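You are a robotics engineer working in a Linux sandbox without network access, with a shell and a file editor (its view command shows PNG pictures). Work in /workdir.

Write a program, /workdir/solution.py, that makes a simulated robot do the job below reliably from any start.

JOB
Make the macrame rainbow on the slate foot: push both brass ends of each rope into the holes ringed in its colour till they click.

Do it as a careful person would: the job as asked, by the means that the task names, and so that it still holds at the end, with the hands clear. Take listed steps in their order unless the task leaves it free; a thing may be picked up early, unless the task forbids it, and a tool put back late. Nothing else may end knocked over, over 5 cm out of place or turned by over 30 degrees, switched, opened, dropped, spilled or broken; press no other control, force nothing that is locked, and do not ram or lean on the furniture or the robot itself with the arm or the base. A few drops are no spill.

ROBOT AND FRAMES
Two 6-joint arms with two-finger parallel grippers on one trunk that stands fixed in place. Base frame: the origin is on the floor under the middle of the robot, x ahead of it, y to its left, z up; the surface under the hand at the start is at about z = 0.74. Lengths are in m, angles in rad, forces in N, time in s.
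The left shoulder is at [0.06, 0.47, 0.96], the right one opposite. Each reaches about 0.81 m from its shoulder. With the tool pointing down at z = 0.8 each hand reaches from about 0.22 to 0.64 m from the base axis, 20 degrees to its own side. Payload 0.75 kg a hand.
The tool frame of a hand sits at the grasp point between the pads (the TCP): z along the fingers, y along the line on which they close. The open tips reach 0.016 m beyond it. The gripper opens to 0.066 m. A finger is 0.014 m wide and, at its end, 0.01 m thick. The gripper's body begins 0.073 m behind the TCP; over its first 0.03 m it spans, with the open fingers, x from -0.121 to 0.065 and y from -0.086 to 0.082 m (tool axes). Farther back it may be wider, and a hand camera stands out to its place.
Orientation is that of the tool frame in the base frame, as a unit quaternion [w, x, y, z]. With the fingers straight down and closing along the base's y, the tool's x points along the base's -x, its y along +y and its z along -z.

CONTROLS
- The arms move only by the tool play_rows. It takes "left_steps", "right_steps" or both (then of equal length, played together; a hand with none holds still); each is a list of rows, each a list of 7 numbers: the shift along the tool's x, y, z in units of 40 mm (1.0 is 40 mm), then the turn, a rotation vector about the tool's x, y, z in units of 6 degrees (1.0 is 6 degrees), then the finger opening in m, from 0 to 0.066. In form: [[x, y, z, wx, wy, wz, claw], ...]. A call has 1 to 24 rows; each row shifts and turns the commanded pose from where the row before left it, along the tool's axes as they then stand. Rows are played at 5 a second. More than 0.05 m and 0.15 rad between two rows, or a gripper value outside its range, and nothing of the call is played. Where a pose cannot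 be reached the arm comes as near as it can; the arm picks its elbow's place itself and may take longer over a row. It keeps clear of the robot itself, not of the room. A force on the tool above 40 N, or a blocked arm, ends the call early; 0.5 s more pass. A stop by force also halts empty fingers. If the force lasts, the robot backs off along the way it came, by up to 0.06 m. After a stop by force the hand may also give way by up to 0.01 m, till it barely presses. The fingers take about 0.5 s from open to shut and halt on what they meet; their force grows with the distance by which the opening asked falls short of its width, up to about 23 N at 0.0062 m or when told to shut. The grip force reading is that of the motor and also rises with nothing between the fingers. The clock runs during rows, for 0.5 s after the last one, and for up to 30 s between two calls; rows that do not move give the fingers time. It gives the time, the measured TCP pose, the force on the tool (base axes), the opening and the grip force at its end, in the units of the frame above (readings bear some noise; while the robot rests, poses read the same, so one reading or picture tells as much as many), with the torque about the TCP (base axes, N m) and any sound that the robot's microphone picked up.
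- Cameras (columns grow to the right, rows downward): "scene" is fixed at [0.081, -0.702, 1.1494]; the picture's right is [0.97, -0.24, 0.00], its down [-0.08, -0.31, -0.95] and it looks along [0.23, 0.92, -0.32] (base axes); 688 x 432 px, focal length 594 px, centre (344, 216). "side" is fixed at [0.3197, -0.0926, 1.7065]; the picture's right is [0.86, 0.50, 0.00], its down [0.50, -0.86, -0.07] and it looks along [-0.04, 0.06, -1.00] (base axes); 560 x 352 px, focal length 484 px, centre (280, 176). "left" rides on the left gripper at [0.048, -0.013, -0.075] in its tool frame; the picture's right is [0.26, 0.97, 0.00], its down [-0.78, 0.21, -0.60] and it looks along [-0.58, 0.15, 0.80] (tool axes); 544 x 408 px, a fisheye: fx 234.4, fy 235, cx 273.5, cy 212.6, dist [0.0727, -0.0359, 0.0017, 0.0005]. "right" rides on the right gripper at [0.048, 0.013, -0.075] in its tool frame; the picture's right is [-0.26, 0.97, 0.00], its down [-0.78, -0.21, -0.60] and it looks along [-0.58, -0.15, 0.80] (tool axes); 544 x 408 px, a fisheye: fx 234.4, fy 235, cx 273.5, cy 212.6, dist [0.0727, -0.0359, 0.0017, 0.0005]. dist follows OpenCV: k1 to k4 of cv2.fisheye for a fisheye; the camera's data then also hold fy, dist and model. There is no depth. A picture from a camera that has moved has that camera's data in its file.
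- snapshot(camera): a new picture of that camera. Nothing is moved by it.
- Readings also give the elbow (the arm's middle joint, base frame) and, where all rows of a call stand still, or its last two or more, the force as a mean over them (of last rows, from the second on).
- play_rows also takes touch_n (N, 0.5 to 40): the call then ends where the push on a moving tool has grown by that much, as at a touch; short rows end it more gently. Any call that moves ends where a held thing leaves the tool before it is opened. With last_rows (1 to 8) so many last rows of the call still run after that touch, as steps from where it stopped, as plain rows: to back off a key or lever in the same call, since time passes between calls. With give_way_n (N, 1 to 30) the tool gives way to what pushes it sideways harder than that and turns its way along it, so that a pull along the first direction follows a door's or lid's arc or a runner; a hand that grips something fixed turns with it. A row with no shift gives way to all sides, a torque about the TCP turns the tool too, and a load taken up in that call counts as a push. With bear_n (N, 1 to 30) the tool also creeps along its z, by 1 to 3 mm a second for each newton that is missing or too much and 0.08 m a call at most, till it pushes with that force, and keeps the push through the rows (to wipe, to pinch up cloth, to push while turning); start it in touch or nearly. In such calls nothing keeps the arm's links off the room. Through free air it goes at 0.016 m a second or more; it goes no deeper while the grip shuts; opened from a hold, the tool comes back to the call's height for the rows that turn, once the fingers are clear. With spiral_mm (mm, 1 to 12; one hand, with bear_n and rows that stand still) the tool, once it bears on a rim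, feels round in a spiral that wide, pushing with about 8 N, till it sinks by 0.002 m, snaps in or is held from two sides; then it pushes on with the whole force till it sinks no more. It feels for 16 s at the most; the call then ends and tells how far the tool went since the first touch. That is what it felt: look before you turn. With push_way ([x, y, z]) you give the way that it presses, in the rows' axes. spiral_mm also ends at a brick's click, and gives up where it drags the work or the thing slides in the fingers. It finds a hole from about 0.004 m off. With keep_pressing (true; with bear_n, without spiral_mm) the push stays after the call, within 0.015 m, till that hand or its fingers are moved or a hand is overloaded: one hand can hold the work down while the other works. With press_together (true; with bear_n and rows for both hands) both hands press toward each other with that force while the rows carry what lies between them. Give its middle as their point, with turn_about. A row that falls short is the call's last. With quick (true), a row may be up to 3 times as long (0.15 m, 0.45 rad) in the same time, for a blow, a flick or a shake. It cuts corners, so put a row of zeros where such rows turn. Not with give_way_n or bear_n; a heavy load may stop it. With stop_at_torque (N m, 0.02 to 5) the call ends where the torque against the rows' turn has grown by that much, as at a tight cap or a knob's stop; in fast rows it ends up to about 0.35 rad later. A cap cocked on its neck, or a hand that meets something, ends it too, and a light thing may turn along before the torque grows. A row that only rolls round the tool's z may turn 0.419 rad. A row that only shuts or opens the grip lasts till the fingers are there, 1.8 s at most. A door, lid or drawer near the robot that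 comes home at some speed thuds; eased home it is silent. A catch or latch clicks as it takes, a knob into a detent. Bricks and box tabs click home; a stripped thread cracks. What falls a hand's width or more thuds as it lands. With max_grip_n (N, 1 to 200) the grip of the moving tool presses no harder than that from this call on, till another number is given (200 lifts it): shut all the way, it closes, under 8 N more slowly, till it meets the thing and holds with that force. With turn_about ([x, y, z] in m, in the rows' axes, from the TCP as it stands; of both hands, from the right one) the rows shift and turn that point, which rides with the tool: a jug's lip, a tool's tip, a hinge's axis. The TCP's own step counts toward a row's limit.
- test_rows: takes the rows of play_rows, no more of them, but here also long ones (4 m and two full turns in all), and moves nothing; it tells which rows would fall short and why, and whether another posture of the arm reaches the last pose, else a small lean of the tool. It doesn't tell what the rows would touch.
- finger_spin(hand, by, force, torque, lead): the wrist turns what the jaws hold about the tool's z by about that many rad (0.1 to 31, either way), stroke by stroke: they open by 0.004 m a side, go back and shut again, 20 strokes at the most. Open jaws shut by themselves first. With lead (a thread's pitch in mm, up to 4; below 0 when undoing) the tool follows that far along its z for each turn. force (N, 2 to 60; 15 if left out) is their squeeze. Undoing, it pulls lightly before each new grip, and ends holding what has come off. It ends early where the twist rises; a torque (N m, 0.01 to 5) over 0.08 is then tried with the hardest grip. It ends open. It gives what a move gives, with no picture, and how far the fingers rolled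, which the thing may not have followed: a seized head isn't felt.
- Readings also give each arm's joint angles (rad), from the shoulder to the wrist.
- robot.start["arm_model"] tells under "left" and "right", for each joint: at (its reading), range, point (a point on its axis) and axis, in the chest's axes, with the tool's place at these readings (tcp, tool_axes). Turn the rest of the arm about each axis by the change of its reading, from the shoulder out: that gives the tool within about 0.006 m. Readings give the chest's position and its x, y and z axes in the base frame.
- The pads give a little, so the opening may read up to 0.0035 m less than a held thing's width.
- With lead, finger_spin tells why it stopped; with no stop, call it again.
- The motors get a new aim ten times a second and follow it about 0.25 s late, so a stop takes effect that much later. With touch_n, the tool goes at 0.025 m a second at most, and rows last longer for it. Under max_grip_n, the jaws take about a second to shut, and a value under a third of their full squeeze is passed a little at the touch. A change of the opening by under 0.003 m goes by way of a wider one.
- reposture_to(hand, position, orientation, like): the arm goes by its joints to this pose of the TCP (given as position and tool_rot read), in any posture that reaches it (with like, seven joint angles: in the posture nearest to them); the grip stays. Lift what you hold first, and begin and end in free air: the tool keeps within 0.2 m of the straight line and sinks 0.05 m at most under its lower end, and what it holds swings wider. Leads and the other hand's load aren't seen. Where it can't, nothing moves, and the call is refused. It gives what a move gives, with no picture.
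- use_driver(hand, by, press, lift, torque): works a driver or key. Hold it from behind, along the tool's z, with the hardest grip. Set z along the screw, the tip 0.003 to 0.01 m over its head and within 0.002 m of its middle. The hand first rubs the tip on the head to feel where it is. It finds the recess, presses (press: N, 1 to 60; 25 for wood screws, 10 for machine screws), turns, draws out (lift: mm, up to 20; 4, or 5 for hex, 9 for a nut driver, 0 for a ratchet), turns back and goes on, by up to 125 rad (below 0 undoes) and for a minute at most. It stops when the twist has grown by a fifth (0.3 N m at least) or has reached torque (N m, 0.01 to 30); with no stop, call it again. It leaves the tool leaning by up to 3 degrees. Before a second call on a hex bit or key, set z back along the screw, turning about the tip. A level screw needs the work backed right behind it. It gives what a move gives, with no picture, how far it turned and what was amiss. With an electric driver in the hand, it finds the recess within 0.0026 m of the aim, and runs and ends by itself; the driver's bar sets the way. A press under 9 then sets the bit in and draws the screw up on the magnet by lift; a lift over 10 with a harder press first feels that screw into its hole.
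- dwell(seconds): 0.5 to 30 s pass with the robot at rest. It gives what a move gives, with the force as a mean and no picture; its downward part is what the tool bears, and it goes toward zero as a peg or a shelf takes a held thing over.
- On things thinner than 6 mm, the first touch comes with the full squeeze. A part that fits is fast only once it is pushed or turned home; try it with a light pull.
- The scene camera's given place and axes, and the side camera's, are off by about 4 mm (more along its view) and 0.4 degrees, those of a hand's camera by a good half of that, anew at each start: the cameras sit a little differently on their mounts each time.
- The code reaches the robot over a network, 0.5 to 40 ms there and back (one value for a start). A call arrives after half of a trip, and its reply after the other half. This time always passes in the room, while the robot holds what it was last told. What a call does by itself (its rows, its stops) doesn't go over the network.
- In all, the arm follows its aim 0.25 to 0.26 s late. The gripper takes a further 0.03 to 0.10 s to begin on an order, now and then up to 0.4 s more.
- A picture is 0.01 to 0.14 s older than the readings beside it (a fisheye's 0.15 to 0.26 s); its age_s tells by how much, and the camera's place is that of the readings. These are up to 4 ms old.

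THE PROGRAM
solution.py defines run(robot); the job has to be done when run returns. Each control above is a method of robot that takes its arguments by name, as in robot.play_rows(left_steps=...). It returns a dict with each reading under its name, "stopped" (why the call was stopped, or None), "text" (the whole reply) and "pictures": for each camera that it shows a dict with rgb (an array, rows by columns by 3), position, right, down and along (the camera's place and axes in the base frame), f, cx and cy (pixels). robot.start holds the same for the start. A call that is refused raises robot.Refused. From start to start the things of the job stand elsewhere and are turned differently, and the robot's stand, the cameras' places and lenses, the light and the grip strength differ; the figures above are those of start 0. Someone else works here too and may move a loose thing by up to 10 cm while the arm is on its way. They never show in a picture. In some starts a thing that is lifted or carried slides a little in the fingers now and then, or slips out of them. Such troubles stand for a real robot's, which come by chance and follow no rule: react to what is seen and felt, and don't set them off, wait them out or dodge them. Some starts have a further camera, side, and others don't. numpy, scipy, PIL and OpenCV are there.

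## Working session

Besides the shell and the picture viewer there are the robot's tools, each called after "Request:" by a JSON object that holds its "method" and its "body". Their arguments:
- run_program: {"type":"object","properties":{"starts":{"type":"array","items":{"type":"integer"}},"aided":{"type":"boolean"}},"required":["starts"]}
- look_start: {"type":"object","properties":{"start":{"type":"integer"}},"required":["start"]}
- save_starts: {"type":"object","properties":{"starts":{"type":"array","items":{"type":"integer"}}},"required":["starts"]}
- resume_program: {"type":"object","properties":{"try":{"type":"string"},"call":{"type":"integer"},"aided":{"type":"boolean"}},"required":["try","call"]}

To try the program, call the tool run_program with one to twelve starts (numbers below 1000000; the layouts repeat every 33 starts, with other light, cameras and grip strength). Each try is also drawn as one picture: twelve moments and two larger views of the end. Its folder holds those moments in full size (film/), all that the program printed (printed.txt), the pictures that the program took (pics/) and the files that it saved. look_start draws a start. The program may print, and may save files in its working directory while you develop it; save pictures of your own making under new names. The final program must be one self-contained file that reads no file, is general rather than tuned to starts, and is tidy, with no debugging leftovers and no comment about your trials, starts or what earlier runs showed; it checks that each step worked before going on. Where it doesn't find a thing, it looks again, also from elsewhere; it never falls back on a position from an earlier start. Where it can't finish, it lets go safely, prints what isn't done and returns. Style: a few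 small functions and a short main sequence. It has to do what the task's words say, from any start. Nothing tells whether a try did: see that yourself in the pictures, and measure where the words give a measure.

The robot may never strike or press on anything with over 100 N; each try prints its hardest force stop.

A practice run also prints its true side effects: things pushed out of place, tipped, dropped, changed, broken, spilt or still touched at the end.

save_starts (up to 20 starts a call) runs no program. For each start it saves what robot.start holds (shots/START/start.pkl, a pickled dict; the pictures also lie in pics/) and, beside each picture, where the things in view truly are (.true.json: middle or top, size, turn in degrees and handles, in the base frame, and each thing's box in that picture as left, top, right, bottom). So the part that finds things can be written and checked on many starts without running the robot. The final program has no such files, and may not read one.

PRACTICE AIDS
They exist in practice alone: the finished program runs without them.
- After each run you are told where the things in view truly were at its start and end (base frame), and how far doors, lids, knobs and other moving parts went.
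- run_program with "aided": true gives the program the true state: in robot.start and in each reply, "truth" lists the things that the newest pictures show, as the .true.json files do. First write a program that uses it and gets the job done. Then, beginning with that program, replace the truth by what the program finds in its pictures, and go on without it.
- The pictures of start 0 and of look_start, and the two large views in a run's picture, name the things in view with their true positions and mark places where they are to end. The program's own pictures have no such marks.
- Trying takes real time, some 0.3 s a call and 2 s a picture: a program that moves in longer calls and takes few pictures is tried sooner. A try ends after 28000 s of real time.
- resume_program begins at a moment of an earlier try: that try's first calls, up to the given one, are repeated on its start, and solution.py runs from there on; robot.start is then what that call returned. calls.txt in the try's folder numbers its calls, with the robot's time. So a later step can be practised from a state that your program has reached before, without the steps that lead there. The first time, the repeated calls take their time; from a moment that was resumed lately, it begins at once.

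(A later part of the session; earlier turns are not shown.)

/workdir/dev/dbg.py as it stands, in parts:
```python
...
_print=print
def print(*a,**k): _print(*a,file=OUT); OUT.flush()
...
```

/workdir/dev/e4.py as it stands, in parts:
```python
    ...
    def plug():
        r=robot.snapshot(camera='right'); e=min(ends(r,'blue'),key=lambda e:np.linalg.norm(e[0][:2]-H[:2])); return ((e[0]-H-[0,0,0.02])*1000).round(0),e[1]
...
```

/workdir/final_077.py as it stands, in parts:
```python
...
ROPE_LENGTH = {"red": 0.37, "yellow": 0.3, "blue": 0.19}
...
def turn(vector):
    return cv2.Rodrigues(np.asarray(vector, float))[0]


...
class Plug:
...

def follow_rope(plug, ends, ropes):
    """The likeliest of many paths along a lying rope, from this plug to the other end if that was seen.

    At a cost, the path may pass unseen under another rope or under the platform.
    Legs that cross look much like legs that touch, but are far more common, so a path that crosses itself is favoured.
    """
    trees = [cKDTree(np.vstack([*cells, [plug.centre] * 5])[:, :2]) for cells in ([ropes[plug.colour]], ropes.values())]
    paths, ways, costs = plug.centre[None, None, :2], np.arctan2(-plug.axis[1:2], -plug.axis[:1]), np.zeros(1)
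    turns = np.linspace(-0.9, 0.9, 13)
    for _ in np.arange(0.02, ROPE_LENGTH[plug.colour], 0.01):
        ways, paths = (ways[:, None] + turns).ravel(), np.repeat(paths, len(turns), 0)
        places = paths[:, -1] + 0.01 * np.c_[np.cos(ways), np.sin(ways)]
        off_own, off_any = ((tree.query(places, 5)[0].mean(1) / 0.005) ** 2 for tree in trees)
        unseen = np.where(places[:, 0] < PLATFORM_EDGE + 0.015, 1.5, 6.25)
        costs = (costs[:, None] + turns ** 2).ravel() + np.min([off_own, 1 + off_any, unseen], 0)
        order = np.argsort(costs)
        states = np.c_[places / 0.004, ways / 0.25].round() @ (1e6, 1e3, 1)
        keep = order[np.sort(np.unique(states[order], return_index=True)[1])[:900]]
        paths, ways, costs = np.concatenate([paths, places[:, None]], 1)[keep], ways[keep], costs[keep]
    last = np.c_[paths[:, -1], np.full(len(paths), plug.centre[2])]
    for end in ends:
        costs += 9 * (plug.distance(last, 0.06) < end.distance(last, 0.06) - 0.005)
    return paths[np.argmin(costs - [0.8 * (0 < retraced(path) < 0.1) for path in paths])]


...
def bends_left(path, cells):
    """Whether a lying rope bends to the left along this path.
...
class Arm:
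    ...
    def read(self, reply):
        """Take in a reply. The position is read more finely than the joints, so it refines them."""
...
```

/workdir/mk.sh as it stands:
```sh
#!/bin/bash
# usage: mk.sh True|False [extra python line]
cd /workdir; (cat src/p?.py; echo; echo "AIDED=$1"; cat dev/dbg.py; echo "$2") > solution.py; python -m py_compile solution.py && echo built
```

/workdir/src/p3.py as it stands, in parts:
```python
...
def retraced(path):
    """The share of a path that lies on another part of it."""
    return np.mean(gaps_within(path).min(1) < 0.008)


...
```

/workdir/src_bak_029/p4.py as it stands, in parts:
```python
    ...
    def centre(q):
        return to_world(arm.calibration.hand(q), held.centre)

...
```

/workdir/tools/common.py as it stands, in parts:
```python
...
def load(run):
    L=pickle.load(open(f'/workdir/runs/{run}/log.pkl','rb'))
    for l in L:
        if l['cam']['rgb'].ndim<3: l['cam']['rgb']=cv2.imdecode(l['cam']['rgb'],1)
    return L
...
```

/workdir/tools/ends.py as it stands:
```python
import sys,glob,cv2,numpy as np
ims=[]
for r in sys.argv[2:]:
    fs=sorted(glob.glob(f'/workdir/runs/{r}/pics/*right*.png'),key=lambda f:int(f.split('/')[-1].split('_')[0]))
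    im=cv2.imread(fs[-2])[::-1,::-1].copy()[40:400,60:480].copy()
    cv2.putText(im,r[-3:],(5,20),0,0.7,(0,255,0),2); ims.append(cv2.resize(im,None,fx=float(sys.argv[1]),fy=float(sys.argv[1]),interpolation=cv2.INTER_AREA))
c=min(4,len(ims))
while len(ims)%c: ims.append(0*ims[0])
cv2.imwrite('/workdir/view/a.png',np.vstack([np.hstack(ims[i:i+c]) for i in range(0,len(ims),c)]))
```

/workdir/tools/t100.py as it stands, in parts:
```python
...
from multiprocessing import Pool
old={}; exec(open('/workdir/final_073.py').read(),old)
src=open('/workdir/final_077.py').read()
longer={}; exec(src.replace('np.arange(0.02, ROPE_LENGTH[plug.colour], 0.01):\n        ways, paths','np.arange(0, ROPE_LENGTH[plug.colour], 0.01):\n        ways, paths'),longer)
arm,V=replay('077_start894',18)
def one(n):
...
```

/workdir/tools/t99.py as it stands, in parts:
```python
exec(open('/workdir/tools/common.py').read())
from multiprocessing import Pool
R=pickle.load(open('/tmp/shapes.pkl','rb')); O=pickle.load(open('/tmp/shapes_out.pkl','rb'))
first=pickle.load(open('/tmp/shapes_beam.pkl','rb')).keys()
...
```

```bash
cd /workdir && OMP_NUM_THREADS=1 OPENBLAS_NUM_THREADS=1 timeout 70 python tools/t100.py
```

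```text
old L 0.06 n1 | new L 0.06 n1 | long L 0.05 n1 | 
old L 0.06 n1 | new L 0.06 n1 | long L 0.05 n1 | 
old L 0.03 n1 | new L 0.03 n1 | long L 0.03 n1 | 
old L 0.03 n1 | new L 0.03 n1 | long L 0.03 n1 | 
old L 0.06 n1 | new L 0.06 n1 | long L 0.05 n1 | 
old L 0.06 n1 | new L 0.06 n1 | long L 0.05 n1 | 
old L 0.06 n1 | new L 0.06 n1 | long L 0.05 n1 | 
old L 0.03 n1 | new L 0.03 n1 | long L 0.03 n1 | 
old L 0.06 n1 | new L 0.06 n1 | long L 0.03 n1 | 
old L 0.03 n1 | new L 0.03 n1 | long L 0.05 n1 | 
old L 0.03 n1 | new L 0.03 n1 | long L 0.03 n1 | 
old L 0.06 n1 | new L 0.06 n1 | long L 0.05 n1 | 
```

View /workdir/view/a.png

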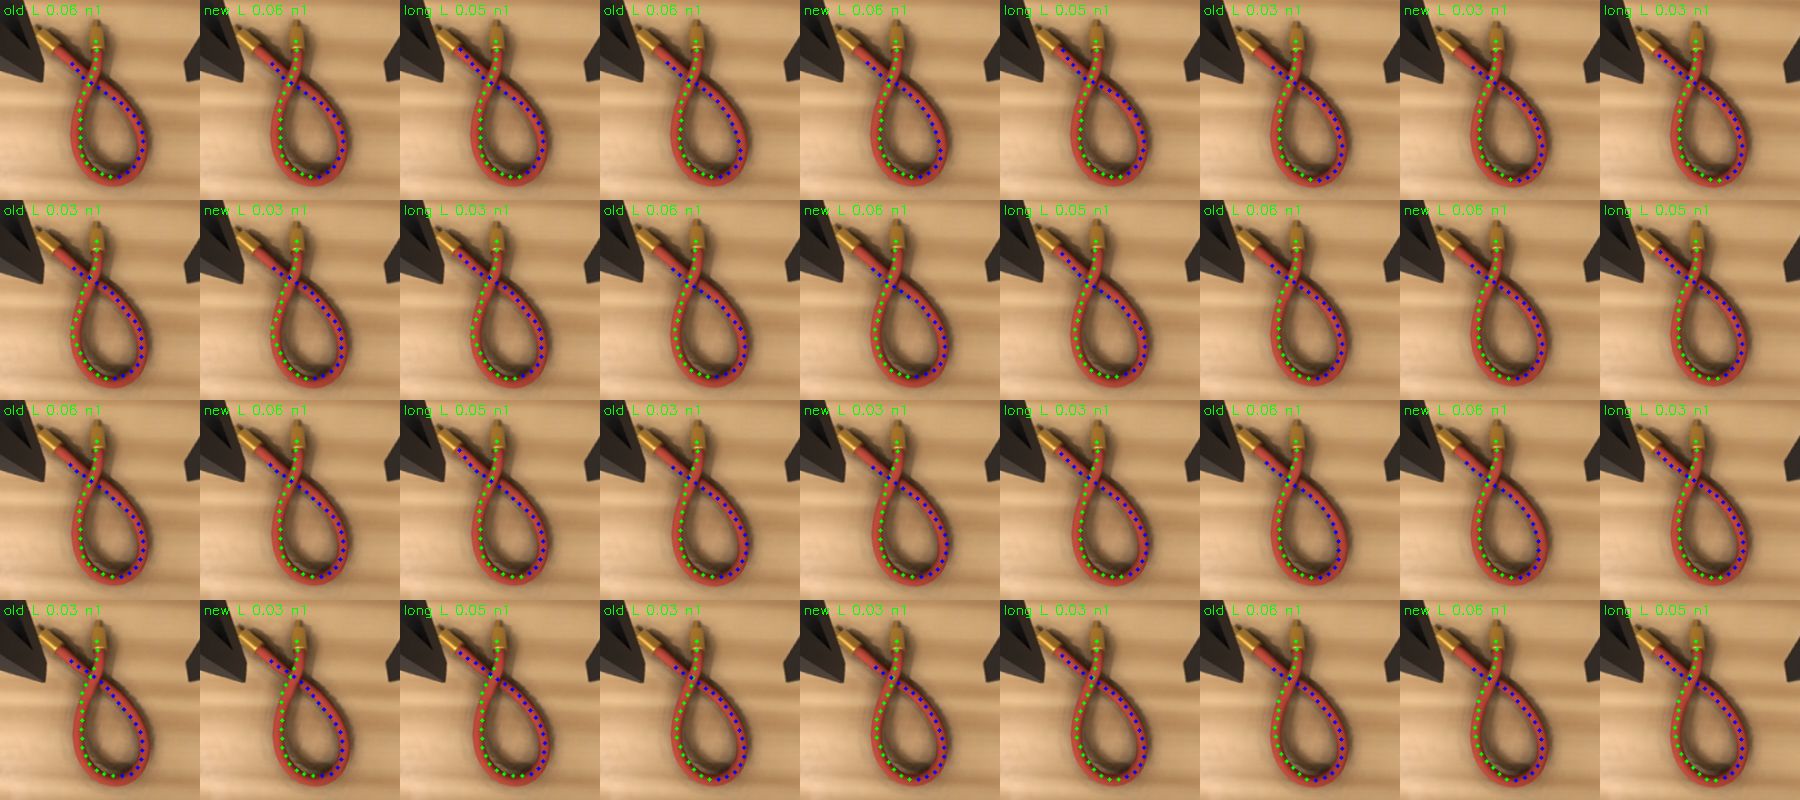

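```bash
cd /workdir && cat > tools/t101.py <<'E'
exec(open('/workdir/tools/common.py').read())
from multiprocessing import Pool
old={}; exec(open('/workdir/final_073.py').read(),old)
src=open('/workdir/final_077.py').read()
longer={}; exec(src.replace('np.arange(0.02, ROPE_LENGTH[plug.colour], 0.01):\n        ways, paths','np.arange(0, ROPE_LENGTH[plug.colour], 0.01):\n        ways, paths'),longer)
R=pickle.load(open('/tmp/shapes.pkl','rb'))
def one(job):
    n,s=job; r=R[n]; rng=np.random.default_rng(100*n+s)
    ends=[Plug(c+rng.normal(0,0.0015,3)*(1,1,0),turn(Z*rng.normal(0,0.08))@a,r['colour']) for c,a in r['ends']]
    if r['colour']=='red': e=min(ends,key=lambda e:e.centre[1]); ends=[e] if s%2 else ends
    else: e=max(ends,key=lambda e:e.centre[0])
    return r['colour'],[not bends_left(fn(e,ends,r['ropes']),r['ropes'][r['colour']]) for fn in (old['follow_rope'],follow_rope,longer['follow_rope'])]
jobs=[(n,s) for n in (104,161,162,206,207,293,347,627,700) for s in range(6)]+[(n,s) for n in (171,218,470,528,365) for s in range(4)]
out=Pool(2).map(one,jobs)
for c in ('red','yellow'): print(c,sum(k==c for k,_ in out),'wrong old/new/long',np.sum([w for k,w in out if k==c],0))
E
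OMP_NUM_THREADS=1 OPENBLAS_NUM_THREADS=1 timeout 90 python tools/t101.py
```

```text
red 54 wrong old/new/long [0 0 0]
yellow 20 wrong old/new/long [0 0 0]
```

Request:
{"method": "run_program", "body": {"starts": [880,881,882,883,884,885]}}

```text
start 880: the program ran to its end; ended at 632 s after 542 calls; force stops 0; side effects: none; picture: runs/079_start880/film.png
truly, at the start (base frame, m): blue rope middle [0.354, -0.084, 0.747]; blue rope brass end middle [0.337, -0.023, 0.748], turned -4.0 degrees; blue rope brass end middle [0.377, -0.025, 0.748], turned 178.0 degrees; yellow rope middle [0.276, -0.045, 0.747]; yellow rope brass end middle [0.246, 0.037, 0.748], turned -3.0 degrees; yellow rope brass end middle [0.286, 0.037, 0.748], turned -178.0 degrees; red rope middle [0.214, -0.156, 0.747]; red rope brass end middle [0.194, -0.052, 0.748], turned 2.0 degrees; red rope brass end middle [0.234, -0.052, 0.748], turned 180.0 degrees; rainbow picture card middle [0.455, 0.177, 0.803], turned -110.0 degrees; slate rainbow foot middle [0.462, -0.122, 0.756], turned -94.0 degrees; maroon cord middle [0.616, 0.048, 0.741]
truly, at the end (base frame, m): blue rope middle [0.46, -0.124, 0.838]; blue rope brass end middle [0.456, -0.159, 0.778], turned -5.0 degrees; blue rope brass end middle [0.462, -0.088, 0.778], turned 4.0 degrees; yellow rope middle [0.46, -0.119, 0.858]; yellow rope brass end middle [0.454, -0.187, 0.778], turned -25.0 degrees; yellow rope brass end middle [0.464, -0.06, 0.778], turned -3.0 degrees; red rope middle [0.464, -0.124, 0.877]; red rope brass end middle [0.452, -0.215, 0.778], turned -1.0 degrees; red rope brass end middle [0.466, -0.032, 0.778], turned -4.0 degrees; slate rainbow foot middle [0.459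, -0.124, 0.756], turned -94.0 degrees; rainbow picture card middle [0.455, 0.177, 0.803], turned -110.0 degrees
red rope: the pin sticks in its hole

start 881: the program ran to its end; ended at 633 s after 525 calls; force stops 0; side effects: none; picture: runs/079_start881/film.png
truly, at the start (base frame, m): blue rope middle [0.347, -0.093, 0.747]; blue rope brass end middle [0.361, -0.031, 0.748], turned -33.0 degrees; blue rope brass end middle [0.395, -0.052, 0.748], turned 150.0 degrees; yellow rope middle [0.278, 0.093, 0.747]; yellow rope brass end middle [0.3, 0.177, 0.748], turned -31.0 degrees; yellow rope brass end middle [0.334, 0.158, 0.748], turned 158.0 degrees; red rope middle [0.262, -0.013, 0.751]; red rope brass end middle [0.228, 0.08, 0.748], turned -179.0 degrees; red rope brass end middle [0.27, 0.095, 0.748], turned -165.0 degrees; slate rainbow foot middle [0.479, -0.028, 0.756], turned -93.0 degrees; rainbow picture card middle [0.53, 0.231, 0.803], turned -82.0 degrees; white cord middle [0.616, -0.138, 0.741]; maroon cord middle [0.616, 0.148, 0.741]
truly, at the end (base frame, m): blue rope middle [0.479, -0.029, 0.838]; blue rope brass end middle [0.475, -0.064, 0.778], turned -5.0 degrees; blue rope brass end middle [0.48, 0.007, 0.778], turned -22.0 degrees; yellow rope middle [0.478, -0.028, 0.858]; yellow rope brass end middle [0.474, -0.092, 0.778], turned 0.0 degrees; yellow rope brass end middle [0.481, 0.035, 0.778], turned 7.0 degrees; red rope middle [0.482, -0.023, 0.875]; red rope brass end middle [0.472, -0.12, 0.778], turned -2.0 degrees; red rope brass end middle [0.483, 0.063, 0.778], turned -17.0 degrees; slate rainbow foot middle [0.477, -0.029, 0.756], turned -93.0 degrees; white cord middle [0.616, -0.138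, 0.741]; rainbow picture card middle [0.53, 0.231, 0.803], turned -82.0 degrees

start 882: the program ran to its end; ended at 709 s after 582 calls; force stops 0; side effects: none; picture: runs/079_start882/film.png
truly, at the start (base frame, m): blue rope middle [0.341, -0.156, 0.747]; blue rope brass end middle [0.339, -0.092, 0.748], turned -18.0 degrees; blue rope brass end middle [0.377, -0.104, 0.748], turned 164.0 degrees; yellow rope middle [0.322, -0.011, 0.747]; yellow rope brass end middle [0.302, 0.07, 0.748], turned -10.0 degrees; yellow rope brass end middle [0.342, 0.071, 0.748], turned -177.0 degrees; red rope middle [0.259, -0.088, 0.747]; red rope brass end middle [0.199, -0.001, 0.748], turned 25.0 degrees; red rope brass end middle [0.236, 0.015, 0.748], turned -157.0 degrees; rainbow picture card middle [0.452, 0.135, 0.803], turned -68.0 degrees; slate rainbow foot middle [0.462, -0.134, 0.756], turned -88.0 degrees; maroon cord middle [0.616, 0.048, 0.741]; white cord middle [0.616, -0.238, 0.741]; red tea towel middle [0.491, -0.704, 0.756]
truly, at the end (base frame, m): blue rope middle [0.457, -0.136, 0.838]; blue rope brass end middle [0.457, -0.172, 0.778], turned -1.0 degrees; blue rope brass end middle [0.457, -0.1, 0.778], turned 16.0 degrees; yellow rope middle [0.458, -0.136, 0.858]; yellow rope brass end middle [0.457, -0.2, 0.778], turned 5.0 degrees; yellow rope brass end middle [0.457, -0.072, 0.778], turned 1.0 degrees; red rope middle [0.467, -0.136, 0.877]; red rope brass end middle [0.457, -0.228, 0.778], turned 30.0 degrees; red rope brass end middle [0.456, -0.045, 0.778], turned -1.0 degrees; slate rainbow foot middle [0.457, -0.136, 0.756], turned -90.0 degrees; white cord middle [0.616, -0.238, 0.741]; red tea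 towel middle [0.491, -0.704, 0.756]
red rope: the plug is hidden, or not where it was seen
red rope: something is in the fingers' way
red rope: out of reach

start 883: the program ran to its end; ended at 689 s after 591 calls; force stops 0; side effects: none; picture: runs/079_start883/film.png
truly, at the start (base frame, m): blue rope middle [0.341, -0.115, 0.756]; blue rope brass end middle [0.355, -0.051, 0.756], turned -178.0 degrees; blue rope brass end middle [0.4, -0.084, 0.748], turned -168.0 degrees; yellow rope middle [0.339, -0.045, 0.747]; yellow rope brass end middle [0.296, 0.03, 0.748], turned 75.0 degrees; yellow rope brass end middle [0.335, 0.04, 0.748], turned -163.0 degrees; red rope middle [0.265, -0.102, 0.747]; red rope brass end middle [0.201, -0.02, 0.748], turned 32.0 degrees; red rope brass end middle [0.236, 0.0, 0.748], turned -151.0 degrees; rainbow picture card middle [0.478, 0.145, 0.803], turned -103.0 degrees; slate rainbow foot middle [0.504, -0.158, 0.756], turned -68.0 degrees; white cord middle [0.616, -0.288, 0.741]; maroon cord middle [0.616, -0.002, 0.741]
truly, at the end (base frame, m): blue rope middle [0.5, -0.163, 0.838]; blue rope brass end middle [0.512, -0.194, 0.778], turned 1.0 degrees; blue rope brass end middle [0.486, -0.128, 0.778], turned 20.0 degrees; yellow rope middle [0.5, -0.161, 0.858]; yellow rope brass end middle [0.523, -0.22, 0.778], turned 19.0 degrees; yellow rope brass end middle [0.475, -0.102, 0.778], turned 21.0 degrees; red rope middle [0.512, -0.158, 0.876]; red rope brass end middle [0.534, -0.246, 0.778], turned 56.0 degrees; red rope brass end middle [0.465, -0.076, 0.778], turned 21.0 degrees; slate rainbow foot middle [0.499, -0.161, 0.756], turned -68.0 degrees; white cord middle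 [0.616, -0.288, 0.741]; maroon cord middle [0.616, -0.002, 0.741]; rainbow picture card middle [0.478, 0.145, 0.803], turned -103.0 degrees
yellow rope: the pin sticks in its hole

start 884: the program ran to its end; ended at 603 s after 498 calls; force stops 0; side effects: none; picture: runs/079_start884/film.png
truly, at the start (base frame, m): blue rope middle [0.348, -0.103, 0.747]; blue rope brass end middle [0.344, -0.04, 0.748], turned -16.0 degrees; blue rope brass end middle [0.383, -0.05, 0.748], turned 166.0 degrees; yellow rope middle [0.291, -0.245, 0.747]; yellow rope brass end middle [0.277, -0.163, 0.753], turned 85.0 degrees; yellow rope brass end middle [0.315, -0.163, 0.748], turned -180.0 degrees; red rope middle [0.258, -0.072, 0.747]; red rope brass end middle [0.188, 0.01, 0.748], turned 34.0 degrees; red rope brass end middle [0.223, 0.029, 0.748], turned -151.0 degrees; rainbow picture card middle [0.407, 0.169, 0.803], turned -111.0 degrees; slate rainbow foot middle [0.493, -0.093, 0.756], turned -91.0 degrees; maroon cord middle [0.616, 0.048, 0.741]
truly, at the end (base frame, m): blue rope middle [0.491, -0.093, 0.838]; blue rope brass end middle [0.49, -0.129, 0.778], turned -1.0 degrees; blue rope brass end middle [0.491, -0.058, 0.778], turned 20.0 degrees; yellow rope middle [0.495, -0.093, 0.858]; yellow rope brass end middle [0.489, -0.157, 0.778], turned 2.0 degrees; yellow rope brass end middle [0.492, -0.03, 0.778], turned -20.0 degrees; red rope middle [0.496, -0.092, 0.877]; red rope brass end middle [0.489, -0.185, 0.778], turned 1.0 degrees; red rope brass end middle [0.493, -0.002, 0.778], turned -9.0 degrees; slate rainbow foot middle [0.491, -0.093, 0.756], turned -91.0 degrees; rainbow picture card middle [0.407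, 0.169, 0.803], turned -111.0 degrees

start 885: the program ran to its end; ended at 580 s after 494 calls; force stops 0; side effects: none; picture: runs/079_start885/film.png
truly, at the start (base frame, m): blue rope middle [0.356, -0.067, 0.747]; blue rope brass end middle [0.337, -0.007, 0.748], turned -2.0 degrees; blue rope brass end middle [0.377, -0.007, 0.748], turned -179.0 degrees; yellow rope middle [0.286, -0.111, 0.747]; yellow rope brass end middle [0.265, -0.029, 0.748], turned -147.0 degrees; yellow rope brass end middle [0.305, -0.029, 0.748], turned -177.0 degrees; red rope middle [0.214, -0.058, 0.747]; red rope brass end middle [0.208, 0.046, 0.748], turned -3.0 degrees; red rope brass end middle [0.247, 0.043, 0.748], turned 174.0 degrees; slate rainbow foot middle [0.472, -0.118, 0.756], turned -98.0 degrees; rainbow picture card middle [0.469, 0.17, 0.803], turned -83.0 degrees; white cord middle [0.616, -0.238, 0.741]; maroon cord middle [0.616, 0.048, 0.741]
truly, at the end (base frame, m): blue rope middle [0.469, -0.12, 0.838]; blue rope brass end middle [0.463, -0.155, 0.778], turned -10.0 degrees; blue rope brass end middle [0.474, -0.084, 0.778], turned -7.0 degrees; yellow rope middle [0.47, -0.118, 0.858]; yellow rope brass end middle [0.459, -0.182, 0.778], turned -13.0 degrees; yellow rope brass end middle [0.478, -0.056, 0.778], turned -9.0 degrees; red rope middle [0.482, -0.123, 0.876]; red rope brass end middle [0.455, -0.21, 0.778], turned 26.0 degrees; red rope brass end middle [0.482, -0.029, 0.778], turned -9.0 degrees; slate rainbow foot middle [0.469, -0.119, 0.756], turned -99.0 degrees; white cord middle [0.616, -0.238, 0.741]; maroon cord middle [0.616, 0.048, 0.741]; rainbow picture card middle [0.469, 0.17, 0.803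], turned -83.0 degrees
```

```bash
cd /workdir && cmp solution.py final_077.py && python tools/ends.py 0.9 $(ls runs | grep -E "_start88[0-5]$")
```

```text
(no output)
```

View /workdir/view/a.png

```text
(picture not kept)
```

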